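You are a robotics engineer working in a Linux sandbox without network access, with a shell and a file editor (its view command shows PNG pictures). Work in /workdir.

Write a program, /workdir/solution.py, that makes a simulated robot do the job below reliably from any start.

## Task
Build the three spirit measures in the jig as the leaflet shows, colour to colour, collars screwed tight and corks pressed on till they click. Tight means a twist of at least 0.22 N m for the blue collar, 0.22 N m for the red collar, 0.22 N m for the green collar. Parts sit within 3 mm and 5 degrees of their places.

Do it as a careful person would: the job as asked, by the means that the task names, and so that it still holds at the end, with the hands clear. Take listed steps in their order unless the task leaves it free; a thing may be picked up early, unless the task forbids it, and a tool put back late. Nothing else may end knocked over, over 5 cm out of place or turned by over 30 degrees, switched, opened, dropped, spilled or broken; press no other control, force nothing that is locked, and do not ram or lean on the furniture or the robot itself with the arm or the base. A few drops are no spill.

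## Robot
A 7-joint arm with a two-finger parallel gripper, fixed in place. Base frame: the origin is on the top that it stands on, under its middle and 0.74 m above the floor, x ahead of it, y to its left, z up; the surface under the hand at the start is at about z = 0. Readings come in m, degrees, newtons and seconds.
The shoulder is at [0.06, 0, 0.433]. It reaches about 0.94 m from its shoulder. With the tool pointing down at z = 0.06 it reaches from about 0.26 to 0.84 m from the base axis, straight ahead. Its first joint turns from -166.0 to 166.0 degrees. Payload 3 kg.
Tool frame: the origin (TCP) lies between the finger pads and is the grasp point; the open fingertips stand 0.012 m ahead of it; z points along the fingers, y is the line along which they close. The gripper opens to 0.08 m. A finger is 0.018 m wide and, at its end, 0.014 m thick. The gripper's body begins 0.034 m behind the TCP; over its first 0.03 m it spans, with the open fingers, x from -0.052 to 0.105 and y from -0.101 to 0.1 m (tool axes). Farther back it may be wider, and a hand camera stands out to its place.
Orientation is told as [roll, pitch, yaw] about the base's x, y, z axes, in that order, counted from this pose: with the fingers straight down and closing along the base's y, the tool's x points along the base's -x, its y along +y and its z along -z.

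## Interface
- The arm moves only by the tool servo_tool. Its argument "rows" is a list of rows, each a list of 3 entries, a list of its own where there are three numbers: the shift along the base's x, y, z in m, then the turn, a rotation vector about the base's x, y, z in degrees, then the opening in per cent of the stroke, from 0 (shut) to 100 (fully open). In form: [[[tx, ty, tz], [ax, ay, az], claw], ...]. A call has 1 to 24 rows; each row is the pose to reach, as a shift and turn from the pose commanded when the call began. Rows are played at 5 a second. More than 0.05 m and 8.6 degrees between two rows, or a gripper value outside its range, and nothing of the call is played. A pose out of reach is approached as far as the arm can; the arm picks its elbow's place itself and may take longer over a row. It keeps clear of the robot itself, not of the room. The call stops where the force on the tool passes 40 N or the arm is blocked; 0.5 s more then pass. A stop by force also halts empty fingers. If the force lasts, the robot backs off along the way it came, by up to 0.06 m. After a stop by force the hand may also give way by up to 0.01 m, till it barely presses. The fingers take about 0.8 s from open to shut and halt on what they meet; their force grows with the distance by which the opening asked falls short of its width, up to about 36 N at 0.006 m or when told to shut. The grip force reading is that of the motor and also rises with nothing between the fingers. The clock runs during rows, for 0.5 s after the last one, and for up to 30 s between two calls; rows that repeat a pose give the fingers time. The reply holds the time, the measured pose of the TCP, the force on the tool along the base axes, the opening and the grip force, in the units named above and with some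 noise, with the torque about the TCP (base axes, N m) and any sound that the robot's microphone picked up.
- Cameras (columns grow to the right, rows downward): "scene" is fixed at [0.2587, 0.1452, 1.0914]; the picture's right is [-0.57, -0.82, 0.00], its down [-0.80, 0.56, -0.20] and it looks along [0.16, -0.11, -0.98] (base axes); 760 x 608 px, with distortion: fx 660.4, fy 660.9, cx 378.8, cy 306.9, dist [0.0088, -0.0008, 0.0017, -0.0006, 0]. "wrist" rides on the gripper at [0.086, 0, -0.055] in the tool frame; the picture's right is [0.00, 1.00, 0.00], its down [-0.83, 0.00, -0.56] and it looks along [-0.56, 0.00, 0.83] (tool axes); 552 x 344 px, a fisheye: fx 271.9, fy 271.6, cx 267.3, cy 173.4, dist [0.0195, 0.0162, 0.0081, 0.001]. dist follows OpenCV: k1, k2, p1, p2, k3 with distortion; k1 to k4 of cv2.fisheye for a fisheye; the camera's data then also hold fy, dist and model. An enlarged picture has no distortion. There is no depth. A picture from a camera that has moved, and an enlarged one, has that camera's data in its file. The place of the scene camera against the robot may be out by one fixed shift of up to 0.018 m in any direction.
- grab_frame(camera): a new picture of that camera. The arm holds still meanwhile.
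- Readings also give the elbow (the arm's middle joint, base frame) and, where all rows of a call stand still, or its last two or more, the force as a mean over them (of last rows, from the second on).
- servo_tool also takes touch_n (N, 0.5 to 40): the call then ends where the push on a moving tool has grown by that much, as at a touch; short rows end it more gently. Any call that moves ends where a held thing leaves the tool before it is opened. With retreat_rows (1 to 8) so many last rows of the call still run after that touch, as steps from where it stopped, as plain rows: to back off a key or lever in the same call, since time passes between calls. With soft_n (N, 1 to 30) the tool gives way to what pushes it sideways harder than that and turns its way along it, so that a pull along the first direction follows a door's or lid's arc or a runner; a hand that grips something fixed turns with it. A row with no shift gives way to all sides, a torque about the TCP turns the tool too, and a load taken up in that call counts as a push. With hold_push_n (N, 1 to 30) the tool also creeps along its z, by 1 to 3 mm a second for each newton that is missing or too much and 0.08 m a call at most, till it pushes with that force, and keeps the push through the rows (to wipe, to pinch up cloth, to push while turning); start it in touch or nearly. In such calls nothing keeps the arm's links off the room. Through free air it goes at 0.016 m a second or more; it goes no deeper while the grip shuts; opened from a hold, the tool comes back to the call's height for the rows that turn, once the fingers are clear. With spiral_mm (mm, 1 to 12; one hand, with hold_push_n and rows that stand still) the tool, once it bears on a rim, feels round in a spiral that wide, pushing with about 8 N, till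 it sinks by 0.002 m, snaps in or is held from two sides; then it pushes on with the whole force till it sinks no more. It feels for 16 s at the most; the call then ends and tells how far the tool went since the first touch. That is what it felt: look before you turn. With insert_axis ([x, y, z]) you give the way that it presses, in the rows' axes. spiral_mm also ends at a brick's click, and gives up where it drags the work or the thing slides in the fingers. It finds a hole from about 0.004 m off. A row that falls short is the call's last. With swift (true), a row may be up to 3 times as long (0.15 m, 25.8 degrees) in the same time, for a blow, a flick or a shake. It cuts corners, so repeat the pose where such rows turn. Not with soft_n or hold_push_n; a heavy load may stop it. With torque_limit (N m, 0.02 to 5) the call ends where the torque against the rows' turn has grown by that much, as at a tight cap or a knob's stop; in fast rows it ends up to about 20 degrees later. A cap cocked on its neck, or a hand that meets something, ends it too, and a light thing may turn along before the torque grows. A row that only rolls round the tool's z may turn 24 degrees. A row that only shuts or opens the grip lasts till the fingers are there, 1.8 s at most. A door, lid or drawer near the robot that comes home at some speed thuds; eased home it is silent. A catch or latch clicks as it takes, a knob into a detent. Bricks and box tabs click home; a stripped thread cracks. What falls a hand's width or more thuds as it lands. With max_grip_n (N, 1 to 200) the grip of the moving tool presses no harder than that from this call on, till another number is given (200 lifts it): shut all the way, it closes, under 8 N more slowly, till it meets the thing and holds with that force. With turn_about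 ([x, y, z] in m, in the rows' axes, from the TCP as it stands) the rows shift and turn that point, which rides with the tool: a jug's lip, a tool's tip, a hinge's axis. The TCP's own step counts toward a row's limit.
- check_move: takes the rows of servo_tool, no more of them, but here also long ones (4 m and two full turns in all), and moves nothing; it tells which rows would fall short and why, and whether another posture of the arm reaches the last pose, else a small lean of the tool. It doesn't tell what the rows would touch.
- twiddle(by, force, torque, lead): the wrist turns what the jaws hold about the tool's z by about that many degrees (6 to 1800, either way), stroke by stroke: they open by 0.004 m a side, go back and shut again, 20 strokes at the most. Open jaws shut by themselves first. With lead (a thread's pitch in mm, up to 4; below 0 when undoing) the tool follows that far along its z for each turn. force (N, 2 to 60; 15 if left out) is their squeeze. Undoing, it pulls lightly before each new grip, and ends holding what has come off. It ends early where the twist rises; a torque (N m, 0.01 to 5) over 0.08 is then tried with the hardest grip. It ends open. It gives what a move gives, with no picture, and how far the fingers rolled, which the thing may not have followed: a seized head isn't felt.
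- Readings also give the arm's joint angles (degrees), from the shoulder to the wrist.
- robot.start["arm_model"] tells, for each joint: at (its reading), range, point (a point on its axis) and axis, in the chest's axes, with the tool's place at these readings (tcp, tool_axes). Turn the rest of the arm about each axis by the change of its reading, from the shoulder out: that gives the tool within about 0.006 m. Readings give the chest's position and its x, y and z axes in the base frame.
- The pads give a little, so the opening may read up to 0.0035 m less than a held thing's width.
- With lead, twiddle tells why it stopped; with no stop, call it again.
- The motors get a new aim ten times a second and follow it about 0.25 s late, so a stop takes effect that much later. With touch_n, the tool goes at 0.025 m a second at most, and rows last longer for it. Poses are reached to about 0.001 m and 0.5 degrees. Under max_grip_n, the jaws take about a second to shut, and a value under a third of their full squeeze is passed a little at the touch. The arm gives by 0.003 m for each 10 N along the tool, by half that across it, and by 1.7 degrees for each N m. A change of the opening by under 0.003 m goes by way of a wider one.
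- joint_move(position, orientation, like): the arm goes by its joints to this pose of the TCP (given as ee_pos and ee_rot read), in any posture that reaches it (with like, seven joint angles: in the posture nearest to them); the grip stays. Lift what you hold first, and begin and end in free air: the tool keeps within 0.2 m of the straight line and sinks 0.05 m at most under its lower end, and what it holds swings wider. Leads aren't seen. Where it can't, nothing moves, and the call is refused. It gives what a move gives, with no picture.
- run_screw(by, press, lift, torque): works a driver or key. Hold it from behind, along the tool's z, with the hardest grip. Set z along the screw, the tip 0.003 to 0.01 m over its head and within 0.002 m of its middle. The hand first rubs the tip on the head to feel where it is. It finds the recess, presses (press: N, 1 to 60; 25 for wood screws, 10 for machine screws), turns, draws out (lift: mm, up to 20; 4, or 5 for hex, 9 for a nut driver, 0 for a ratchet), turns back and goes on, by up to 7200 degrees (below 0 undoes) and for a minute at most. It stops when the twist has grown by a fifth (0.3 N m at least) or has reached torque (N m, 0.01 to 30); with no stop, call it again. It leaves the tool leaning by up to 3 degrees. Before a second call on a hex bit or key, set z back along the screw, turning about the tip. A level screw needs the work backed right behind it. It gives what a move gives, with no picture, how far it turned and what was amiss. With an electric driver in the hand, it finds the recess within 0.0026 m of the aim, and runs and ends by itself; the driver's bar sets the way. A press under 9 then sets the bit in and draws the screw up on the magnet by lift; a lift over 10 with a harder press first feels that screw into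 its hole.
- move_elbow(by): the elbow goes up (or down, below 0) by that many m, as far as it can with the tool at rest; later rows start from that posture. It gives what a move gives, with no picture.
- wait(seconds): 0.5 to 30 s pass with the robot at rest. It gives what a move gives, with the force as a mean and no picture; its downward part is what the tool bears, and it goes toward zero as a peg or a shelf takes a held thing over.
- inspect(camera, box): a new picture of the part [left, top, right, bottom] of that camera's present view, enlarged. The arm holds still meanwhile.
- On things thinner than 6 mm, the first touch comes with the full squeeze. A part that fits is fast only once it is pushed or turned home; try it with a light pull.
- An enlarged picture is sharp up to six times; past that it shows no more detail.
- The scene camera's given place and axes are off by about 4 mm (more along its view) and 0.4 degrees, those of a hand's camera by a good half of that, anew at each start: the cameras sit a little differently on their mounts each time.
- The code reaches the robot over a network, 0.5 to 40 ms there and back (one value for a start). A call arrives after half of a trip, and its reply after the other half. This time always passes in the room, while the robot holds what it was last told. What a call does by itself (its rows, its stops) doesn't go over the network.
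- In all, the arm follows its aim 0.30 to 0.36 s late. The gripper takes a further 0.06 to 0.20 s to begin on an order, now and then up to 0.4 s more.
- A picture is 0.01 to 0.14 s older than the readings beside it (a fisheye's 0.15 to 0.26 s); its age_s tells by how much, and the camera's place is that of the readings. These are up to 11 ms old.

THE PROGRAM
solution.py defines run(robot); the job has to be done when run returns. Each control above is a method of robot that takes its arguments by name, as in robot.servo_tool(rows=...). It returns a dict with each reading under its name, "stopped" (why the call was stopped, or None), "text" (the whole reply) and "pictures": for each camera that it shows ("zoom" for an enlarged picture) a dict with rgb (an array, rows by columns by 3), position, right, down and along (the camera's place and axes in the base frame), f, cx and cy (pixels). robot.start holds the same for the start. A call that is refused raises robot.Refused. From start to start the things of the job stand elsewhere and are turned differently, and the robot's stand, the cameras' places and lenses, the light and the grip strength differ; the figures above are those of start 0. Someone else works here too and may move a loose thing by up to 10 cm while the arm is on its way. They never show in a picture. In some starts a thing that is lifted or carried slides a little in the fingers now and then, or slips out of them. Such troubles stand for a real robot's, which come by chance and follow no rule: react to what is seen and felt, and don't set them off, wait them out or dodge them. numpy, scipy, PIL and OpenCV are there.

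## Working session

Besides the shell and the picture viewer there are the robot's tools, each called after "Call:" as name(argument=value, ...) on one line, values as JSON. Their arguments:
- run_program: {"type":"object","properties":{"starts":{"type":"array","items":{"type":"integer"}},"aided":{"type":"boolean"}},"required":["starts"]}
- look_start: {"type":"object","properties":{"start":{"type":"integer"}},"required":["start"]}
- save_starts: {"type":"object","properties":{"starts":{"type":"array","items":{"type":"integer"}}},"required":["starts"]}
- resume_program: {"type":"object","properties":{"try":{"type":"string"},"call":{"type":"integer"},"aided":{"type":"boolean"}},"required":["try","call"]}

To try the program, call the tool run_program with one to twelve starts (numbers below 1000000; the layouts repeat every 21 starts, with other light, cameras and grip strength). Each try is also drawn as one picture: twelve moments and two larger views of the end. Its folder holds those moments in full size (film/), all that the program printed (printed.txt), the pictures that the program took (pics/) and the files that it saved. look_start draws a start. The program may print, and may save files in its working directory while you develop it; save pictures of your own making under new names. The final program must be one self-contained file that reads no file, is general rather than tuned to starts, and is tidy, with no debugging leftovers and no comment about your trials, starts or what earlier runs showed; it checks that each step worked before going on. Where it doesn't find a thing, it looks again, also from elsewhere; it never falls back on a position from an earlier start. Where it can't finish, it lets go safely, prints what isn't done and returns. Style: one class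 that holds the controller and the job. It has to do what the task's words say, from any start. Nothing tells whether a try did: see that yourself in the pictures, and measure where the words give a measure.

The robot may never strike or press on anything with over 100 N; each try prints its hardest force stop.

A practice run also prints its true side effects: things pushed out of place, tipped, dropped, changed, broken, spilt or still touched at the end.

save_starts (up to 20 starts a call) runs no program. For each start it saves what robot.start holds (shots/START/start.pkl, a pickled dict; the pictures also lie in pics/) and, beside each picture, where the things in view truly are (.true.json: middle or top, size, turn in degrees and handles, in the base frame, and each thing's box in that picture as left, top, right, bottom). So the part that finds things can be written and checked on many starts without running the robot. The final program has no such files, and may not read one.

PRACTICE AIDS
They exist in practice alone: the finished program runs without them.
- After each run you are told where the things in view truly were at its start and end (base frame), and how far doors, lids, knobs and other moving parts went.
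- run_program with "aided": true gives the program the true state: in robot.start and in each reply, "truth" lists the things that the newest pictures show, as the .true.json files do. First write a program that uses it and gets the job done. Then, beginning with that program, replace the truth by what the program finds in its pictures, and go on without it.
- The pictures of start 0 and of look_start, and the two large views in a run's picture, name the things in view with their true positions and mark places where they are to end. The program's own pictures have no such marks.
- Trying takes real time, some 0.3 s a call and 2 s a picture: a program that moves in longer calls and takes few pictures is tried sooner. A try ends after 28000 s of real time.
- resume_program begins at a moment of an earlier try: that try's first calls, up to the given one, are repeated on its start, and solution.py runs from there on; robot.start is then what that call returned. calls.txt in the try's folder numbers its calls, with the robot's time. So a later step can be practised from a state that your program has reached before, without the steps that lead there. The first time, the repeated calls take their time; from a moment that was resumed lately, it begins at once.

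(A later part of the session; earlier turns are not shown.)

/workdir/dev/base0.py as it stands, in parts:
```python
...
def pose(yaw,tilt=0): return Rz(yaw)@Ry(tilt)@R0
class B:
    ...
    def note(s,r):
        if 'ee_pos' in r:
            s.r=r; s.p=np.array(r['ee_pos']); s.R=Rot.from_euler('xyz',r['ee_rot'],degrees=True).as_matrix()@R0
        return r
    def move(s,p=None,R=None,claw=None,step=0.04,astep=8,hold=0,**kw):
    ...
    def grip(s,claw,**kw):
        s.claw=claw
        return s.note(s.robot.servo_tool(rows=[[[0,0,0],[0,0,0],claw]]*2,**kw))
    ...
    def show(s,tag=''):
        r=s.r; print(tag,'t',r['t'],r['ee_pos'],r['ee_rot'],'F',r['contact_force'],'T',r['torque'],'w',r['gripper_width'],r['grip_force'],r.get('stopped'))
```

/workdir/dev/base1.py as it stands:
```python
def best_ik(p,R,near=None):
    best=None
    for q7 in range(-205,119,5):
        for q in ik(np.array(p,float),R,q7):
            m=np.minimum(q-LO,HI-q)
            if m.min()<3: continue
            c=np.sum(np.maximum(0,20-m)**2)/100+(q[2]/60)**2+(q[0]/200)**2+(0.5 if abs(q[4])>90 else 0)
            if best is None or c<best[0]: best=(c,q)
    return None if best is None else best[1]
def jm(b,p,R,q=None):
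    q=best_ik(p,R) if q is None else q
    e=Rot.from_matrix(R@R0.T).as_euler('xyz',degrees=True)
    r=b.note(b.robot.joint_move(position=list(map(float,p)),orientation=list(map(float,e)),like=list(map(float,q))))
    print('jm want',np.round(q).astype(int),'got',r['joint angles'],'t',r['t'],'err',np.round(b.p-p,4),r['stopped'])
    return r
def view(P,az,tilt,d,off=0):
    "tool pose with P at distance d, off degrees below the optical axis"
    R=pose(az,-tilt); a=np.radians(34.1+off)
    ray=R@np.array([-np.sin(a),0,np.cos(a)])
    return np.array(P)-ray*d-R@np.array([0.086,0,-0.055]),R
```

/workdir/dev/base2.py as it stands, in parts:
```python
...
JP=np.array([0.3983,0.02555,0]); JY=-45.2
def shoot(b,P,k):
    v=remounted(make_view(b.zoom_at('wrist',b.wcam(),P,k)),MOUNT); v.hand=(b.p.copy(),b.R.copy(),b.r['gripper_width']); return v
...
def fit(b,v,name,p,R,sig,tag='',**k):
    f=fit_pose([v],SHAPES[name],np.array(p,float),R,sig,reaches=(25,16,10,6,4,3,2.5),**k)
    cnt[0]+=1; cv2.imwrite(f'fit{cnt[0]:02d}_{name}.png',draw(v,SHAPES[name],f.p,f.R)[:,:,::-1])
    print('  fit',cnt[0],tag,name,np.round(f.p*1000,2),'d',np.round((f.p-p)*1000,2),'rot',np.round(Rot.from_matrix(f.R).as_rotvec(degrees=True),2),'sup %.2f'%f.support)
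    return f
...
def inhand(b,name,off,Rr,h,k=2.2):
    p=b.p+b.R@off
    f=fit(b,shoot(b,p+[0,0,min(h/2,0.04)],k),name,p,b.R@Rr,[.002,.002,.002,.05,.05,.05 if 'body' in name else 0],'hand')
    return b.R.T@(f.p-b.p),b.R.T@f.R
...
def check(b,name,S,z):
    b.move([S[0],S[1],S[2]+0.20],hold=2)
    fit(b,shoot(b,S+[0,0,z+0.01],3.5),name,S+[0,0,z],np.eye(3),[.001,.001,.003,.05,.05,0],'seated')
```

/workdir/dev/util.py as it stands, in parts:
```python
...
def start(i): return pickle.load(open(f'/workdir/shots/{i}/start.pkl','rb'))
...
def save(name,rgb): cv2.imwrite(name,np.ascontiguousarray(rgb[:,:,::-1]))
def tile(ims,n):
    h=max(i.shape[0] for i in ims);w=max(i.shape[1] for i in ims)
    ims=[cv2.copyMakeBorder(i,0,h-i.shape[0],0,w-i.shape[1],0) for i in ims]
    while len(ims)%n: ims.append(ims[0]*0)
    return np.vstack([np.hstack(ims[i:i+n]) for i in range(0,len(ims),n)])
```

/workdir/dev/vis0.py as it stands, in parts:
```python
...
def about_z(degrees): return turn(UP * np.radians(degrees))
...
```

```bash
cd /workdir/runs/006_start0; cut -c1-200 printed.txt; ls; tail -1 calls.txt
```

```text
  fit 1 table tall body [613.63 186.06   0.  ] d [-0.37  1.06  0.  ] rot [  -0.     -0.   -105.44] sup 0.83
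down t 9.9 [0.6131, 0.1851, 0.1396] [0.4, -0.2, -14.7] F [-0.5, -0.9, 0.2] T [-0.03, 0.02, 0.0] w 0.0641 0.1 None
shut t 11.7 [0.613, 0.185, 0.1395] [0.4, -0.2, -14.7] F [0.6, 0.3, -1.1] T [-0.06, 0.03, -0.04] w 0.0069 36.2 None
lift t 13.0 [0.6129, 0.1849, 0.1695] [0.4, -0.2, -14.7] F [0.1, -0.5, -0.4] T [0.01, 0.03, -0.02] w 0.0069 36.2 None
  fit 2 hand tall body [614.18 186.05  28.53] d [ 0.66  0.09 -1.47] rot [   0.11    0.58 -105.36] sup 0.71
STOP stopped in row 4: the force on the tool changed by as much as was asked; the commanded pose now lies on the row's line, as far along as the tool got
placed t 18.9 [0.3978, 0.026, 0.1576] [0.3, -0.1, -44.6] F [0.4, -0.6, -0.2] T [0.0, -0.03, 0.01] w 0.0069 36.0 stopped in row 4: the force on the tool changed by as much as was asked; the commanded p
foot z [0.39913804 0.02635489 0.01662277]
  fit 3 seated tall body [398.87  24.86   7.17] d [ 0.57 -0.69 -0.33] rot [0.11 0.54 0.  ] sup 0.62
  fit 4 table seal [451.83 -77.48   0.  ] d [-1.17  1.52  0.  ] rot [0. 0. 0.] sup 0.56
down t 28.3 [0.4508, -0.0786, 0.0144] [0.1, 0.0, -0.1] F [0.2, 0.3, -0.1] T [-0.01, 0.01, -0.01] w 0.0637 0.1 None
shut t 29.8 [0.4507, -0.0786, 0.0144] [0.1, 0.0, -0.1] F [0.2, 1.0, -0.5] T [0.01, 0.02, 0.02] w 0.0367 36.5 None
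lift t 31.1 [0.4509, -0.0781, 0.0439] [0.1, 0.0, -0.1] F [-0.3, 0.0, 0.5] T [0.0, 0.0, 0.03] w 0.0367 36.2 None
  fit 5 hand seal [399.61  23.63 184.06] d [-0.57 -1.29 -1.54] rot [  0.42   0.74 -44.8 ] sup 0.87
  fit 6 stack tall body [398.99  24.95   7.64] d [ 0.69 -0.6   0.14] rot [ 0.18  0.24 44.8 ] sup 0.75
over t 36.8 [0.3995, 0.0254, 0.1914] [0.2, 0.0, -44.9] F [0.6, -0.4, -0.4] T [0.02, -0.01, 0.01] w 0.0367 36.1 None
STOP stopped in row 13: the force on the tool changed by as much as was asked; the commanded pose now lies on the row's line, as far along as the tool got
in t 40.0 [0.3967, 0.0257, 0.1382] [0.2, 0.0, -44.8] F [-0.6, 0.2, 2.3] T [0.0, -0.04, 0.02] w 0.0367 35.8 stopped in row 13: the force on the tool changed by as much as was asked; the commanded pose 
82.9]
elbow: [0.2079, -0.0482, 0.7191]
joints allow a turn about the tool's z of: [120.0, -310.0]
chest position: [-0.0, 0.0001, 0.4328]
chest axes: [[1.0, 0.0, 0.0], [0.0, 1.0, 0.0], [0.0, 0.0, 1.0]]
  fit 7 seated seal [398.66  25.53  67.03] d [ 0.36 -0.02  1.53] rot [-0.14 -0.59  0.  ] sup 0.40
  fit 8 table plunger [501.49  -1.82   0.  ] d [-1.51  1.18  0.  ] rot [0. 0. 0.] sup 0.81
down t 49.9 [0.5008, -0.0025, 0.027] [-0.2, -0.2, -45.2] F [-0.5, -0.2, 0.5] T [0.02, -0.02, -0.03] w 0.0637 0.0 None
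shut t 51.5 [0.5007, -0.0024, 0.027] [-0.2, -0.2, -45.2] F [0.4, -0.8, 0.4] T [0.0, -0.04, -0.01] w 0.014 35.5 None
lift t 52.9 [0.5014, -0.002, 0.057] [-0.1, 0.0, -45.3] F [-0.3, 0.2, 0.1] T [-0.02, 0.0, -0.01] w 0.014 35.7 None
  fit 9 hand plunger [401.7   23.48 187.52] d [ 0.25 -1.61 -0.79] rot [ 0.05 -0.41  0.5 ] sup 0.80
  fit 10 stack tall body [398.97  25.1    7.51] d [ 0.67 -0.45  0.01] rot [ 0.08  0.09 44.8 ] sup 0.69
over t 57.6 [0.3981, 0.0253, 0.2035] [-0.1, 0.0, -44.7] F [0.5, 0.1, -0.4] T [-0.01, -0.02, 0.0] w 0.014 36.0 None
STOP stopped in row 15: the force on the tool changed by as much as was asked; the commanded pose now lies on the row's line, as far along as the tool got
in t 61.4 [0.3978, 0.0253, 0.1384] [0.1, -0.1, -44.8] F [0.1, 0.5, 2.0] T [-0.03, 0.01, 0.01] w 0.014 36.1 stopped in row 15: the force on the tool changed by as much as was asked; the commanded pose 
  fit 11 seated plunger [398.79  25.51  82.93] d [ 0.49 -0.04  1.43] rot [-0.23  0.17  0.  ] sup 0.82
  fit 12 table tube [ 331.23 -255.45    0.  ] d [-0.77  0.55  0.  ] rot [0. 0. 0.] sup 0.45
down t 72.5 [0.3306, -0.2557, 0.0466] [0.0, 0.0, -45.0] F [0.8, -0.4, 0.6] T [-0.02, 0.05, -0.01] w 0.0642 0.1 None
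shut t 74.7 [0.3306, -0.2556, 0.0467] [0.0, 0.0, -45.0] F [0.1, 0.4, 0.8] T [0.03, 0.0, 0.02] w 0.0345 36.3 None
lift t 76.0 [0.3301, -0.2558, 0.0776] [0.0, 0.0, -45.0] F [-0.2, -1.0, 0.7] T [-0.04, -0.02, 0.06] w 0.0345 35.5 None
  fit 13 hand tube [402.3   19.54 182.5 ] d [ 0.31 -1.37 -1.8 ] rot [ 0.09  0.4  -0.  ] sup 0.63
  fit 14 stack tall body [398.89  24.93   7.66] d [ 0.59 -0.62  0.16] rot [3.00e-02 1.20e-01 4.48e+01] sup 0.67
over t 81.9 [0.397, 0.0252, 0.2245] [0.0, 0.0, -45.0] F [0.0, 0.7, -0.5] T [0.01, 0.01, 0.01] w 0.0345 36.4 None
STOP stopped in row 19: the force on the tool changed by as much as was asked; the commanded pose now lies on the row's line, as far along as the tool got
in t 86.3 [0.3968, 0.0278, 0.1381] [0.0, -0.1, -44.9] F [-0.8, -0.2, 1.8] T [0.0, -0.03, 0.0] w 0.0345 35.8 stopped in row 19: the force on the tool changed by as much as was asked; the commanded pose
  fit 15 seated tube [398.13  25.67  73.22] d [-0.17  0.12 -0.28] rot [ 2.58 -3.31  0.  ] sup 0.26
calls.txt
film
film.png
fit01_tall body.png
fit02_tall body.png
fit03_tall body.png
fit04_seal.png
fit05_seal.png
fit06_tall body.png
fit07_seal.png
fit08_plunger.png
fit09_plunger.png
fit10_tall body.png
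fit11_plunger.png
fit12_tube.png
fit13_tube.png
fit14_tall body.png
fit15_tube.png
pics
printed.txt
solution.py
68 90.7 s inspect
```

```bash
cd /workdir/runs/006_start0; python3 -c "
import sys; sys.path.insert(0,'/workdir/dev')
from util import *
fs=sorted(glob.glob('fit*png'))
ims=[cv2.resize(cv2.imread(fs[i-1])[:,:,::-1],None,fx=0.75,fy=0.75,interpolation=cv2.INTER_AREA) for i in (2,5,6,7,9,11,13,15)]
save('/tmp/m1.png',tile(ims,4))"
```

```text
(no output)
```

View /tmp/m1.png

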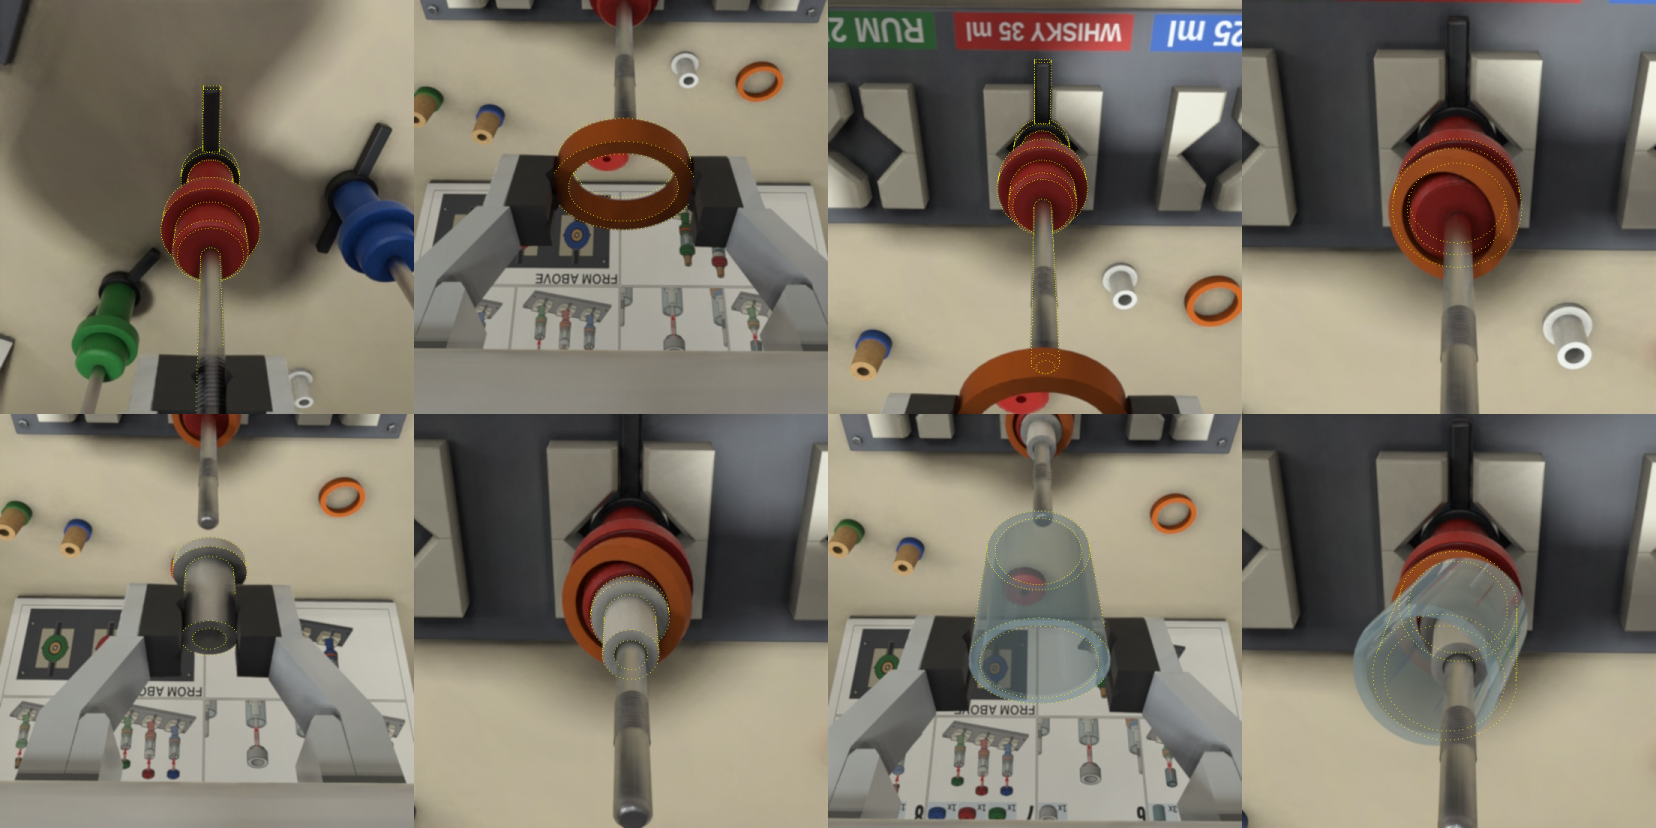

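```bash
cd /workdir/dev; cat base0.py kin_body.py base1.py - > ../solution.py <<'E'
def run(robot):
    b=B(robot); cp=b.p.copy(); cR=b.R.copy()
    def go(d,w=(0,0,0),n=1,hold=0,tag='',**kw):
        nonlocal cp,cR
        d=np.array(d,float);w=np.array(w,float)
        rows=[[list(map(float,d*k/n)),list(map(float,w*k/n)),100] for k in range(1,n+1)]; rows+=[rows[-1]]*hold
        p0=b.p.copy()
        r=b.note(robot.servo_tool(rows=rows,**kw)); cp=cp+d; cR=Rot.from_rotvec(w,degrees=True).as_matrix()@cR
        print(tag,'t',r['t'],'cmd',np.round(d*1e3,1),'moved',np.round((b.p-p0)*1e3,1),'err',np.round((b.p-cp)*1e3,1),np.round(Rot.from_matrix(b.R@cR.T).as_rotvec(degrees=True),1),r['contact_force'],r['stopped'] or '')
    go([0.1,0.38,-0.1],n=10)
    for i in range(3): go([0,0,0])
    go([0,0,0],hold=8)
    go([0,0,-0.06],n=3); go([0,0,0],hold=2)
    go([0,0,-0.06],n=12,touch_n=5); go([0,0,0],hold=2)
    T=cp.copy()
    for i in range(4): go(T-b.p,tag='corr',hold=1)
    for i in range(5): go([0.0005,0,0],tag='x')
    for i in range(5): go([0,-0.0005,0],tag='y')
    go([0,0,0.06],n=3); go([0,0,0],[0,0,-45],n=3);go([0,0,0])
    go([0.3,0,0],n=8);go([0,0,0]); go([0,0,-0.06],n=3);go([0,0,0])
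    T=cp.copy()
    for i in range(4): go(T-b.p,tag='corr',hold=1)
E
```

```text
(no output)
```

Call:
run_program(starts=[9])

```text
start 9: the program crashed; ended at 12 s after 10 calls; force stops 0; side effects: none; picture: runs/007_start9/film.png
truly, at the start (base frame, m): blue valve body middle [0.15, 0.484, 0.075], turned -122.0 degrees; seal ring middle [0.22, 0.611, 0.004], turned 19.0 degrees; plunger middle [0.363, 0.451, 0.013], turned 65.0 degrees; sight tube middle [0.146, 0.272, 0.022], turned 84.0 degrees; red valve body middle [0.449, 0.728, 0.082], turned -6.0 degrees; seal ring middle [0.456, 0.618, 0.004], turned -84.0 degrees; plunger middle [0.279, 0.755, 0.013], turned 112.0 degrees; sight tube middle [0.463, 0.171, 0.022], turned -110.0 degrees; spacer ring middle [0.397, -0.07, 0.011], turned 84.0 degrees; green valve body middle [0.42, 0.53, 0.075], turned 146.0 degrees; seal ring middle [0.091, 0.6, 0.004], turned 179.0 degrees; plunger middle [0.358, 0.708, 0.013], turned -49.0 degrees; sight tube middle [0.222, 0.173, 0.022], turned -143.0 degrees; blue collar middle [0.315, 0.018, 0.007], turned -54.0 degrees; blue cork middle [0.209, 0.059, 0.015], turned 120.0 degrees; red collar middle [0.358, 0.16, 0.007], turned -173.0 degrees
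truly, at the end (base frame, m): blue valve body middle [0.15, 0.484, 0.075], turned -122.0 degrees; seal ring middle [0.22, 0.611, 0.004], turned 19.0 degrees; plunger middle [0.363, 0.451, 0.013], turned 65.0 degrees; sight tube middle [0.146, 0.272, 0.022], turned 84.0 degrees; red valve body middle [0.449, 0.728, 0.082], turned -6.0 degrees; seal ring middle [0.456, 0.618, 0.004], turned -84.0 degrees; plunger middle [0.279, 0.755, 0.013], turned 112.0 degrees; spacer ring middle [0.397, -0.07, 0.011], turned 84.0 degrees; green valve body middle [0.42, 0.53, 0.075], turned 146.0 degrees; seal ring middle [0.091, 0.6, 0.004], turned 179.0 degrees; plunger middle [0.358, 0.708, 0.013], turned -49.0 degrees; sight tube middle [0.222, 0.173, 0.022], turned -143.0 degrees; blue cork middle [0.209, 0.059, 0.015], turned 120.0 degrees; red cork middle [0.536, -0.029, 0.015], turned 110.0 degrees; green collar middle [0.406, 0.344, 0.007], turned -40.0 degrees; leaflet middle [0.628, 0.399, 0.133], turned -96.0 degrees
 t 3.0 cmd [ 100.  380. -100.] moved [ 92.6 354.4 -93.3] err [ -7.4 -25.6   6.7] [0. 0. 0.] [0.2, -0.2, 0.8] 
 t 3.8 cmd [0. 0. 0.] moved [0.3 0.  0.1] err [ -7.1 -25.6   6.8] [0. 0. 0.] [-1.4, 1.0, -0.3] 
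 t 4.6 cmd [0. 0. 0.] moved [ 0.  -0.1  0. ] err [ -7.1 -25.7   6.8] [0. 0. 0.] [-0.1, 0.4, 0.2] 
 t 5.4 cmd [0. 0. 0.] moved [0.  0.  0.1] err [ -7.1 -25.7   6.9] [0. 0. 0.] [-0.2, -0.2, -0.6] 
 t 7.8 cmd [0. 0. 0.] moved [ 0.   0.  -0.1] err [ -7.1 -25.7   6.8] [0. 0. 0.] [0.6, 0.4, 0.4] 
 t 8.8 cmd [  0.   0. -60.] moved [ -1.4  -1.8 -20.1] err [ -8.5 -27.5  46.7] [ 0.  -0.2  0. ] [-0.8, 0.9, 0.9] 
 t 10.0 cmd [0. 0. 0.] moved [0.  0.  0.2] err [ -8.5 -27.5  46.9] [ 0.1 -0.1  0. ] [-0.2, 0.0, 0.6] 
 t 11.1 cmd [  0.   0. -60.] moved [ 0.6  0.9 -1.5] err [ -7.9 -26.6 105.4] [ 0.2 -0.4 -0.1] [0.3, -0.2, 0.6] stopped in row 3: the force on the tool changed by as much as was asked; the commanded pose now lies on the row's line, as far along as the tool got
 t 12.3 cmd [0. 0. 0.] moved [0.  0.  0.1] err [ -7.9 -26.6 105.5] [ 0.2 -0.4 -0.1] [0.3, 0.7, -0.3] 
Traceback (most recent call last):
  File "solution.py", line 113, in run
    for i in range(4): go(T-b.p,tag='corr',hold=1)
                       ~~^^^^^^^^^^^^^^^^^^^^^^^^^
  File "solution.py", line 105, in go
    r=b.note(robot.servo_tool(rows=rows,**kw)); cp=cp+d; cR=Rot.from_rotvec(w,degrees=True).as_matrix()@cR
             ~~~~~~~~~~~~~~~~^^^^^^^^^^^^^^^^
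Refused: row 1 steps farther than a row can; nothing moved
```

```bash
cd /workdir/runs/007_start9; cut -c1-170 printed.txt
```

```text
 t 3.0 cmd [ 100.  380. -100.] moved [ 92.6 354.4 -93.3] err [ -7.4 -25.6   6.7] [0. 0. 0.] [0.2, -0.2, 0.8] 
 t 3.8 cmd [0. 0. 0.] moved [0.3 0.  0.1] err [ -7.1 -25.6   6.8] [0. 0. 0.] [-1.4, 1.0, -0.3] 
 t 4.6 cmd [0. 0. 0.] moved [ 0.  -0.1  0. ] err [ -7.1 -25.7   6.8] [0. 0. 0.] [-0.1, 0.4, 0.2] 
 t 5.4 cmd [0. 0. 0.] moved [0.  0.  0.1] err [ -7.1 -25.7   6.9] [0. 0. 0.] [-0.2, -0.2, -0.6] 
 t 7.8 cmd [0. 0. 0.] moved [ 0.   0.  -0.1] err [ -7.1 -25.7   6.8] [0. 0. 0.] [0.6, 0.4, 0.4] 
 t 8.8 cmd [  0.   0. -60.] moved [ -1.4  -1.8 -20.1] err [ -8.5 -27.5  46.7] [ 0.  -0.2  0. ] [-0.8, 0.9, 0.9] 
 t 10.0 cmd [0. 0. 0.] moved [0.  0.  0.2] err [ -8.5 -27.5  46.9] [ 0.1 -0.1  0. ] [-0.2, 0.0, 0.6] 
 t 11.1 cmd [  0.   0. -60.] moved [ 0.6  0.9 -1.5] err [ -7.9 -26.6 105.4] [ 0.2 -0.4 -0.1] [0.3, -0.2, 0.6] stopped in row 3: the force on the tool changed by as much a
 t 12.3 cmd [0. 0. 0.] moved [0.  0.  0.1] err [ -7.9 -26.6 105.5] [ 0.2 -0.4 -0.1] [0.3, 0.7, -0.3] 
Traceback (most recent call last):
  File "solution.py", line 113, in run
    for i in range(4): go(T-b.p,tag='corr',hold=1)
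                       ~~^^^^^^^^^^^^^^^^^^^^^^^^^
  File "solution.py", line 105, in go
    r=b.note(robot.servo_tool(rows=rows,**kw)); cp=cp+d; cR=Rot.from_rotvec(w,degrees=True).as_matrix()@cR
             ~~~~~~~~~~~~~~~~^^^^^^^^^^^^^^^^
Refused: row 1 steps farther than a row can; nothing moved
```

Call:
run_program(starts=[0])

```text
start 0: the program ran to its end; ended at 42 s after 34 calls; force stops 0; side effects: none; picture: runs/008_start0/film.png
truly, at the start (base frame, m): blue valve body middle [0.66, 0.263, 0.075], turned 61.0 degrees; seal ring middle [0.453, -0.079, 0.004], turned 134.0 degrees; plunger middle [0.832, 0.21, 0.013], turned 18.0 degrees; sight tube middle [0.273, -0.138, 0.022], turned -71.0 degrees; red valve body middle [0.614, 0.185, 0.082], turned -105.0 degrees; seal ring middle [0.563, 0.032, 0.004], turned 152.0 degrees; plunger middle [0.503, -0.003, 0.013], turned -3.0 degrees; sight tube middle [0.332, -0.256, 0.022], turned -150.0 degrees; spacer ring middle [0.171, -0.242, 0.011], turned 8.0 degrees; green valve body middle [0.697, 0.098, 0.075], turned 35.0 degrees; seal ring middle [0.486, 0.267, 0.004], turned 146.0 degrees; plunger middle [0.412, 0.194, 0.013], turned -152.0 degrees; sight tube middle [0.294, -0.326, 0.022], turned 22.0 degrees; blue collar middle [0.313, 0.169, 0.007], turned 29.0 degrees; blue cork middle [0.422, -0.171, 0.015], turned -133.0 degrees; red collar middle [0.532, -0.127, 0.007], turned 142.0 degrees
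truly, at the end (base frame, m): blue valve body middle [0.66, 0.263, 0.075], turned 61.0 degrees; seal ring middle [0.453, -0.079, 0.004], turned 134.0 degrees; plunger middle [0.832, 0.21, 0.013], turned 18.0 degrees; sight tube middle [0.273, -0.138, 0.022], turned -71.0 degrees; red valve body middle [0.614, 0.185, 0.082], turned -105.0 degrees; seal ring middle [0.563, 0.032, 0.004], turned 152.0 degrees; plunger middle [0.503, -0.003, 0.013], turned -3.0 degrees; green valve body middle [0.697, 0.098, 0.075], turned 35.0 degrees; seal ring middle [0.486, 0.267, 0.004], turned 146.0 degrees; plunger middle [0.412, 0.194, 0.013], turned -152.0 degrees; blue collar middle [0.313, 0.169, 0.007], turned 29.0 degrees; blue cork middle [0.422, -0.171, 0.015], turned -133.0 degrees; red collar middle [0.532, -0.127, 0.007], turned 142.0 degrees; leaflet middle [0.646, -0.222, 0.133], turned -135.0 degrees
] [0.1, -0.5, 0.1] 
corr t 17.2 cmd [-0.6 -0.5 -1.4] moved [-0.6  0.8 -2.5] err [ 0.   0.6 -0.7] [0. 0. 0.] [-0.6, -0.1, 0.7] 
corr t 18.3 cmd [ 0.  -1.3  1.1] moved [ 0.3 -1.4  1.2] err [ 0.3  0.5 -0.6] [0. 0. 0.] [0.2, -0.3, 0.4] 
corr t 19.4 cmd [-0.3  0.1 -0.1] moved [-1.3 -0.3  0.8] err [-0.7  0.1  0.3] [0. 0. 0.] [-1.0, 0.1, 0.0] 
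x t 20.3 cmd [0.5 0.  0. ] moved [ 0.9 -0.4 -0.2] err [-0.3 -0.3  0.1] [0. 0. 0.] [0.7, -0.1, -0.6] 
x t 21.2 cmd [0.5 0.  0. ] moved [ 1.6 -0.1  0. ] err [ 0.8 -0.4  0.1] [0. 0. 0.] [-0.8, 0.4, -0.5] 
x t 22.1 cmd [0.5 0.  0. ] moved [-0.1  0.1  0.1] err [ 0.2 -0.3  0.2] [0. 0. 0.] [0.3, -0.8, 0.2] 
x t 23.0 cmd [0.5 0.  0. ] moved [ 0.5 -0.7  0.1] err [ 0.2 -1.   0.3] [0. 0. 0.] [-0.7, -1.6, -0.6] 
x t 23.9 cmd [0.5 0.  0. ] moved [0. 0. 0.] err [-0.3 -1.   0.3] [0. 0. 0.] [0.2, -0.8, -0.4] 
y t 24.8 cmd [ 0.  -0.5  0. ] moved [0. 0. 0.] err [-0.3 -0.5  0.3] [0. 0. 0.] [-0.1, 1.0, -0.4] 
y t 25.7 cmd [ 0.  -0.5  0. ] moved [ 0.7 -0.6 -0.1] err [ 0.4 -0.6  0.2] [0. 0. 0.] [-0.1, -0.2, -0.1] 
y t 26.6 cmd [ 0.  -0.5  0. ] moved [-0.5 -0.8  0. ] err [-0.1 -0.9  0.2] [0. 0. 0.] [-0.2, 0.3, -0.6] 
y t 27.6 cmd [ 0.  -0.5  0. ] moved [0. 0. 0.] err [-0.1 -0.4  0.2] [0. 0. 0.] [-0.2, 1.3, -0.2] 
y t 28.5 cmd [ 0.  -0.5  0. ] moved [0. 0. 0.] err [-0.1  0.1  0.2] [0. 0. 0.] [-0.3, 0.3, 0.1] 
 t 29.8 cmd [ 0.  0. 60.] moved [ 0.  -2.3 60.5] err [-0.1 -2.2  0.7] [0.1 0.  0. ] [0.1, 0.4, 1.1] 
 t 31.1 cmd [0. 0. 0.] moved [-0.3  1.7 -0.5] err [-0.4 -0.5  0.2] [-0.1 -0.1  0. ] [-0.7, 0.3, 0.2] 
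 t 32.0 cmd [0. 0. 0.] moved [0. 0. 0.] err [-0.4 -0.5  0.2] [0. 0. 0.] [0.4, 0.0, 0.2] 
 t 34.3 cmd [300.   0.   0.] moved [2.997e+02 1.000e-01 6.000e-01] err [-0.7 -0.4  0.8] [-0.1  0.2  0. ] [-1.0, -0.3, 0.1] 
 t 35.2 cmd [0. 0. 0.] moved [-0.3 -0.1 -0.1] err [-1.  -0.5  0.7] [-0.1 -0.1  0. ] [-0.2, -0.3, -0.2] 
 t 36.5 cmd [  0.   0. -60.] moved [  0.9  -0.8 -59.8] err [-0.1 -1.3  0.9] [-0.1  0.1  0. ] [-0.1, -0.3, 0.3] 
 t 37.4 cmd [0. 0. 0.] moved [-0.2  0.1 -0.3] err [-0.3 -1.2  0.6] [0. 0. 0.] [-0.1, 0.1, -0.3] 
corr t 38.5 cmd [ 0.3  1.2 -0.6] moved [ 0.4  0.7 -1.1] err [-0.2 -1.7  0.1] [0. 0. 0.] [0.6, 0.0, 0.3] 
corr t 39.6 cmd [-0.1  0.5  0.5] moved [-0.2  1.6 -0.1] err [-0.3 -0.6 -0.5] [-0.1 -0.1  0. ] [-0.2, 0.2, 0.2] 
corr t 40.7 cmd [ 0.1 -1.1  0.6] moved [-0.2 -0.8  0.9] err [-0.6 -0.3 -0.2] [0. 0. 0.] [-0.7, 0.4, -0.3] 
corr t 41.8 cmd [ 0.3 -0.3 -0.3] moved [ 0.7 -0.6 -0.2] err [-0.2 -0.6 -0.1] [0. 0. 0.] [-0.2, -0.1, 0.2]
```

```bash
cd /workdir/runs/008_start0; cut -c1-140 printed.txt | head -16
```

```text
 t 2.7 cmd [ 100.  380. -100.] moved [  97.3  379.4 -103.2] err [-2.7 -0.6 -3.2] [-0.2  0.   0. ] [0.6, 0.7, -0.3] 
 t 3.6 cmd [0. 0. 0.] moved [0.2 0.1 0. ] err [-2.5 -0.5 -3.2] [0. 0. 0.] [-0.6, -0.2, -0.5] 
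 t 4.5 cmd [0. 0. 0.] moved [0. 0. 0.] err [-2.5 -0.5 -3.2] [0. 0. 0.] [0.1, -0.2, 0.1] 
 t 5.5 cmd [0. 0. 0.] moved [0. 0. 0.] err [-2.5 -0.5 -3.2] [0. 0. 0.] [-0.1, 0.1, 0.0] 
 t 8.0 cmd [0. 0. 0.] moved [0. 0. 0.] err [-2.5 -0.5 -3.2] [0. 0. 0.] [0.3, 0.6, -0.3] 
 t 9.3 cmd [  0.   0. -60.] moved [  1.6   0.3 -58.3] err [-0.9 -0.2 -1.5] [-0.1  0.   0. ] [-0.3, 0.0, -0.4] 
 t 10.6 cmd [0. 0. 0.] moved [-0.2 -0.1 -0.3] err [-1.1 -0.3 -1.8] [0. 0. 0.] [-0.5, 0.1, -0.7] 
 t 13.7 cmd [  0.   0. -60.] moved [  0.6  -0.9 -59.2] err [-0.5 -1.2 -1. ] [0. 0. 0.] [-0.9, 0.2, -0.7] 
 t 15.0 cmd [0. 0. 0.] moved [-0.1  0.   0. ] err [-0.6 -1.2 -1. ] [0. 0. 0.] [0.4, -1.1, 0.7] 
corr t 16.1 cmd [0.6 1.2 1. ] moved [1.2 1.7 2.4] err [ 0.  -0.7  0.4] [0. 0. 0.] [0.1, -0.5, 0.1] 
corr t 17.2 cmd [-0.6 -0.5 -1.4] moved [-0.6  0.8 -2.5] err [ 0.   0.6 -0.7] [0. 0. 0.] [-0.6, -0.1, 0.7] 
corr t 18.3 cmd [ 0.  -1.3  1.1] moved [ 0.3 -1.4  1.2] err [ 0.3  0.5 -0.6] [0. 0. 0.] [0.2, -0.3, 0.4] 
corr t 19.4 cmd [-0.3  0.1 -0.1] moved [-1.3 -0.3  0.8] err [-0.7  0.1  0.3] [0. 0. 0.] [-1.0, 0.1, 0.0] 
x t 20.3 cmd [0.5 0.  0. ] moved [ 0.9 -0.4 -0.2] err [-0.3 -0.3  0.1] [0. 0. 0.] [0.7, -0.1, -0.6] 
x t 21.2 cmd [0.5 0.  0. ] moved [ 1.6 -0.1  0. ] err [ 0.8 -0.4  0.1] [0. 0. 0.] [-0.8, 0.4, -0.5] 
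x t 22.1 cmd [0.5 0.  0. ] moved [-0.1  0.1  0.1] err [ 0.2 -0.3  0.2] [0. 0. 0.] [0.3, -0.8, 0.2] 
```

```bash
cd /workdir/dev; cat >> base2.py <<'E'
def settle(b,T,tol=0.0004):
    log=[]
    for i in range(15):
        e=T-b.p; log.append(round(float(np.hypot(*e[:2])*1e3),1))
        if np.hypot(*e[:2])<tol and abs(e[2])<0.001: break
        b.move(b.p+0.5*e,hold=1)
    print('  settle',log)
def thread(b,name,xy,h,gz,yaw,S,low,jyaw=-45):
    off,Rr=pick(b,name,xy,h,gz,yaw)
    top=S[2]+0.164
    b.move([b.p[0],b.p[1],top+0.015+gz]); b.move([S[0],S[1],b.p[2]],pose(jyaw),hold=2)
    off,Rr=inhand(b,name,off,Rr,h)
    f=fit(b,shoot(b,S+[0,0,0.08],2.5),'tall body',S,about_z(JY+90),[.001,.001,.001,.01,.01,0],'stack')
    t=f.p+f.R@[0,0,0.164]
    b.move(t+[0,0,0.004]-b.R@off,hold=1); settle(b,t+[0,0,0.004]-b.R@off); b.show('over')
    T=np.r_[(t-b.R@off)[:2],low]
    b.move(T,step=0.005,touch_n=5); b.show('in')
    if not b.r['stopped']: settle(b,T)
    print('  part z',(b.p+b.R@off-S)*1e3)
    return off
def pick(b,name,xy,h,gz,yaw,R=np.eye(3),k=3):
    P=np.r_[xy,0]; z=b.p[2]
    b.move([xy[0],xy[1],z],pose(yaw),claw=80); b.move([xy[0],xy[1],h+0.04],hold=2)
    f=fit(b,shoot(b,P+[0,0,min(h/2,0.04)],k),name,P,R,[.003,.003,0,0,0,.05 if 'body' in name else 0],'table')
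    b.move(f.p+[0,0,gz],step=0.02,hold=1); settle(b,f.p+[0,0,gz],0.0007); b.show('down')
    b.grip(0); b.show('shut')
    off=b.R.T@(f.p-b.p); Rr=b.R.T@f.R
    b.move(b.p+[0,0,0.03],hold=2)
    return off,Rr
def extra(r): print('   >>',[l for l in r['text'].split('\n') if not l.startswith(('t:','ee_','contact','torque:','grip','joint','elbow','chest'))])
E
cat vis0.py base0.py kin_body.py base1.py base2.py - > ../solution.py <<'E'
def run(robot):
    b=B(robot); S=JP+[0,0,0.0078]
    thread(b,'seal',(0.453,-0.079),0.008,0.0135,0,S,0.1405); r=b.grip(65); extra(r); check(b,'seal',S,0.058)
    thread(b,'plunger',(0.503,-0.003),0.026,0.028,-45,S,0.1405); r=b.grip(40); check(b,'plunger',S,0.074)
    thread(b,'tube',(0.332,-0.256),0.044,0.046,-45,S,0.1405); r=b.grip(65); check(b,'tube',S,0.066)
    b.move([0.4,-0.15,0.2])
    thread(b,'spacer',(0.171,-0.242),0.021,0.025,-60,S,0.1385); r=b.grip(65); check(b,'spacer',S,0.104)
    thread(b,'collar',(0.532,-0.127),0.014,0.0135,-45,S,0.14); extra(b.r)
E
cat ../runs/006_start0/calls.txt | sed -n 12,22p
```

```text
12 16.3 s servo_tool
13 17.6 s servo_tool
14 18.9 s servo_tool
15 20.4 s servo_tool
16 22.0 s servo_tool
17 22.0 s inspect
18 24.2 s servo_tool
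19 26.1 s servo_tool
20 26.1 s inspect
21 27.2 s servo_tool
22 28.3 s servo_tool
```

Call:
resume_program(try="runs/006_start0", call=16)

```text
start 0: the program crashed; ended at 26 s after 2 calls; force stops 0; side effects: none; picture: runs/009_start0/film.png
truly, at the start (base frame, m): blue valve body middle [0.66, 0.263, 0.075], turned 61.0 degrees; seal ring middle [0.453, -0.079, 0.004], turned 134.0 degrees; plunger middle [0.832, 0.21, 0.013], turned 18.0 degrees; sight tube middle [0.273, -0.138, 0.022], turned -71.0 degrees; red valve body middle [0.614, 0.185, 0.082], turned -105.0 degrees; seal ring middle [0.563, 0.032, 0.004], turned 152.0 degrees; plunger middle [0.503, -0.003, 0.013], turned -3.0 degrees; sight tube middle [0.332, -0.256, 0.022], turned -150.0 degrees; spacer ring middle [0.171, -0.242, 0.011], turned 8.0 degrees; green valve body middle [0.697, 0.098, 0.075], turned 35.0 degrees; seal ring middle [0.486, 0.267, 0.004], turned 146.0 degrees; plunger middle [0.412, 0.194, 0.013], turned -152.0 degrees; sight tube middle [0.294, -0.326, 0.022], turned 22.0 degrees; blue collar middle [0.313, 0.169, 0.007], turned 29.0 degrees; blue cork middle [0.422, -0.171, 0.015], turned -133.0 degrees; red collar middle [0.532, -0.127, 0.007], turned 142.0 degrees
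truly, at the end (base frame, m): blue valve body middle [0.66, 0.263, 0.075], turned 61.0 degrees; seal ring middle [0.453, -0.079, 0.004], turned 134.0 degrees; plunger middle [0.832, 0.21, 0.013], turned 18.0 degrees; sight tube middle [0.273, -0.138, 0.022], turned -71.0 degrees; red valve body middle [0.399, 0.025, 0.09], turned -135.0 degrees; seal ring middle [0.563, 0.032, 0.004], turned 152.0 degrees; plunger middle [0.503, -0.003, 0.013], turned -3.0 degrees; green valve body middle [0.697, 0.098, 0.075], turned 35.0 degrees; seal ring middle [0.486, 0.267, 0.004], turned 146.0 degrees; plunger middle [0.412, 0.194, 0.013], turned -152.0 degrees; blue collar middle [0.313, 0.169, 0.007], turned 29.0 degrees; blue cork middle [0.422, -0.171, 0.015], turned -133.0 degrees; red collar middle [0.532, -0.127, 0.007], turned 142.0 degrees; green cork middle [0.37, -0.194, 0.015], turned -164.0 degrees; leaflet middle [0.646, -0.222, 0.133], turned -135.0 degrees
Traceback (most recent call last):
  File "solution.py", line 367, in run
    thread(b,'seal',(0.453,-0.079),0.008,0.0135,0,S,0.1405); r=b.grip(65); extra(r); check(b,'seal',S,0.058)
    ~~~~~~^^^^^^^^^^^^^^^^^^^^^^^^^^^^^^^^^^^^^^^^^^^^^^^^^
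  File "solution.py", line 343, in thread
    off,Rr=pick(b,name,xy,h,gz,yaw)
           ~~~~^^^^^^^^^^^^^^^^^^^^
  File "solution.py", line 358, in pick
    f=fit(b,shoot(b,P+[0,0,min(h/2,0.04)],k),name,P,R,[.003,.003,0,0,0,.05 if 'body' in name else 0],'table')
            ~~~~~^^^^^^^^^^^^^^^^^^^^^^^^^^^
  File "solution.py", line 302, in shoot
    v=remounted(make_view(b.zoom_at('wrist',b.wcam(),P,k)),MOUNT); v.hand=(b.p.copy(),b.R.copy(),b.r['gripper_width']); return v
                                            ~~~~~~^^
  File "solution.py", line 239, in wcam
    w=dict(s.robot.start['pictures']['wrist']); st=s.robot.start
           ~~~~~~~~~~~~~~~~~~~~~~~~~^^^^^^^^^
KeyError: 'wrist'
```

```bash
cd /workdir/dev; python3 - <<'E'
s=open('base0.py').read()
s=s.replace("""        w=dict(s.robot.start['pictures']['wrist']); st=s.robot.start
""","""        if not hasattr(s,'w0'): s.w0=(s.robot.grab_frame(camera='wrist')['pictures']['wrist'],s.r)
        w=dict(s.w0[0]); st=s.w0[1]
""")
open('base0.py','w').write(s)
t=open('../solution.py').read(); open('run1.py','w').write(t[t.index('def run(robot)'):])
E
cat vis0.py base0.py kin_body.py base1.py base2.py run1.py > ../solution.py
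```

```text
(no output)
```

Call:
resume_program(try="runs/006_start0", call=16)

```text
start 0: the program ran to its end; ended at 216 s after 159 calls; force stops 0; side effects: ms collar whisky is still touched; picture: runs/010_start0/film.png
truly, at the start (base frame, m): blue valve body middle [0.66, 0.263, 0.075], turned 61.0 degrees; seal ring middle [0.453, -0.079, 0.004], turned 134.0 degrees; plunger middle [0.832, 0.21, 0.013], turned 18.0 degrees; sight tube middle [0.273, -0.138, 0.022], turned -71.0 degrees; red valve body middle [0.614, 0.185, 0.082], turned -105.0 degrees; seal ring middle [0.563, 0.032, 0.004], turned 152.0 degrees; plunger middle [0.503, -0.003, 0.013], turned -3.0 degrees; sight tube middle [0.332, -0.256, 0.022], turned -150.0 degrees; spacer ring middle [0.171, -0.242, 0.011], turned 8.0 degrees; green valve body middle [0.697, 0.098, 0.075], turned 35.0 degrees; seal ring middle [0.486, 0.267, 0.004], turned 146.0 degrees; plunger middle [0.412, 0.194, 0.013], turned -152.0 degrees; sight tube middle [0.294, -0.326, 0.022], turned 22.0 degrees; blue collar middle [0.313, 0.169, 0.007], turned 29.0 degrees; blue cork middle [0.422, -0.171, 0.015], turned -133.0 degrees; red collar middle [0.532, -0.127, 0.007], turned 142.0 degrees
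truly, at the end (base frame, m): blue valve body middle [0.66, 0.263, 0.075], turned 61.0 degrees; seal ring middle [0.399, 0.025, 0.071], turned 90.0 degrees; plunger middle [0.832, 0.21, 0.013], turned 18.0 degrees; sight tube middle [0.273, -0.138, 0.022], turned -71.0 degrees; red valve body middle [0.399, 0.025, 0.09], turned -135.0 degrees; seal ring middle [0.563, 0.032, 0.004], turned 152.0 degrees; plunger middle [0.399, 0.025, 0.095], turned -3.0 degrees; sight tube middle [0.4, 0.025, 0.097], turned -149.0 degrees; spacer ring middle [0.399, 0.025, 0.123], turned 16.0 degrees; green valve body middle [0.697, 0.098, 0.075], turned 35.0 degrees; seal ring middle [0.486, 0.267, 0.004], turned 146.0 degrees; plunger middle [0.412, 0.194, 0.013], turned -152.0 degrees; sight tube middle [0.294, -0.326, 0.022], turned 22.0 degrees; blue collar middle [0.313, 0.169, 0.007], turned 29.0 degrees; blue cork middle [0.422, -0.171, 0.015], turned -133.0 degrees; red collar middle [0.399, 0.025, 0.145], turned 142.0 degrees
 sup 0.61
  fit 13 table spacer [ 170.05 -241.49    0.  ] d [-0.95  0.51  0.  ] rot [0. 0. 0.] sup 0.56
  settle [2.0, 2.1, 1.0, 0.2]
down t 152.3 [0.1699, -0.2416, 0.0242] [-0.1, -0.2, -60.1] F [0.3, -0.1, -0.1] T [-0.02, 0.0, 0.0] w 0.0636 0.0 None
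shut t 153.8 [0.1698, -0.2415, 0.0242] [-0.1, -0.2, -60.1] F [-0.1, 0.3, -0.2] T [-0.03, 0.01, -0.01] w 0.0347 35.7 None
  fit 14 hand spacer [ 181.88 -230.12  185.52] d [-0.18 -1.39 -1.68] rot [0.82 0.76 1.  ] sup 0.82
  fit 15 stack tall body [398.28  25.3    7.43] d [-0.02 -0.25 -0.37] rot [ 0.29 -0.11 44.8 ] sup 0.54
  settle [329.7, 324.2, 317.7, 311.9, 303.7, 294.4, 287.5, 276.0, 262.6, 130.5, 66.5, 34.1, 16.8, 8.3, 3.9]
over t 175.0 [0.3969, 0.024, 0.2027] [-0.2, 1.9, -59.0] F [-0.5, -0.3, -1.1] T [-0.01, 0.02, -0.03] w 0.0343 33.9 None
in t 178.3 [0.4008, 0.0258, 0.1382] [-0.2, 1.8, -59.0] F [-1.1, 1.2, 1.9] T [0.0, -0.01, -0.02] w 0.0343 34.2 None
  settle [2.2, 1.3, 0.1]
  part z [-5.43851916e-02 -1.13953363e+00  1.04697522e+02]
  fit 16 seated spacer [398.69  24.79 111.25] d [ 0.39 -0.76 -0.55] rot [1.14 0.35 0.  ] sup 0.75
  fit 17 table collar [ 531.2  -126.33    0.  ] d [-0.8   0.67  0.  ] rot [0. 0. 0.] sup 0.58
  settle [1.7, 0.3]
down t 190.2 [0.5314, -0.1266, 0.0139] [-0.2, -0.2, -45.1] F [0.5, -0.6, -0.1] T [-0.02, -0.02, 0.06] w 0.0642 0.1 None
shut t 192.3 [0.5314, -0.1266, 0.0137] [-0.2, -0.1, -45.1] F [-0.2, -0.6, 1.2] T [-0.01, -0.01, 0.0] w 0.0427 35.8 None
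  fit 18 hand collar [398.33  25.34 188.11] d [ 0.01 -0.68 -1.19] rot [ 0.63  0.4  -0.1 ] sup 0.80
  fit 19 stack tall body [398.48  25.69   7.7 ] d [ 0.18  0.14 -0.1 ] rot [-8.00e-02 -2.00e-02  4.48e+01] sup 0.55
  settle [0.7, 0.7, 0.5, 0.4, 0.7, 0.7, 0.7, 0.7, 0.7, 0.7, 0.5, 0.4, 1.0, 0.3]
over t 213.4 [0.3984, 0.0266, 0.1909] [0.3, -0.3, -45.2] F [0.2, 0.3, -0.1] T [-0.03, 0.03, -0.02] w 0.0427 35.5 None
STOP stopped in row 11: the force on the tool changed by as much as was asked; the commanded pose now lies on the row's line, as far along as the tool got
in t 216.1 [0.3981, 0.0259, 0.1514] [0.3, -0.5, -45.2] F [-0.1, -1.1, 1.3] T [-0.05, 0.01, -0.01] w 0.0427 36.4 stopped in row 11: the force on the tool changed by as much as was asked; the commanded pose now lies on the row's line, as far along as the tool got
  part z [-2.30832158e-01 -5.18159337e-02  1.28709058e+02]
   >> ["stopped in row 11: the force on the tool changed by as much as was asked; the commanded pose now lies on the row's line, as far along as the tool got"]
```

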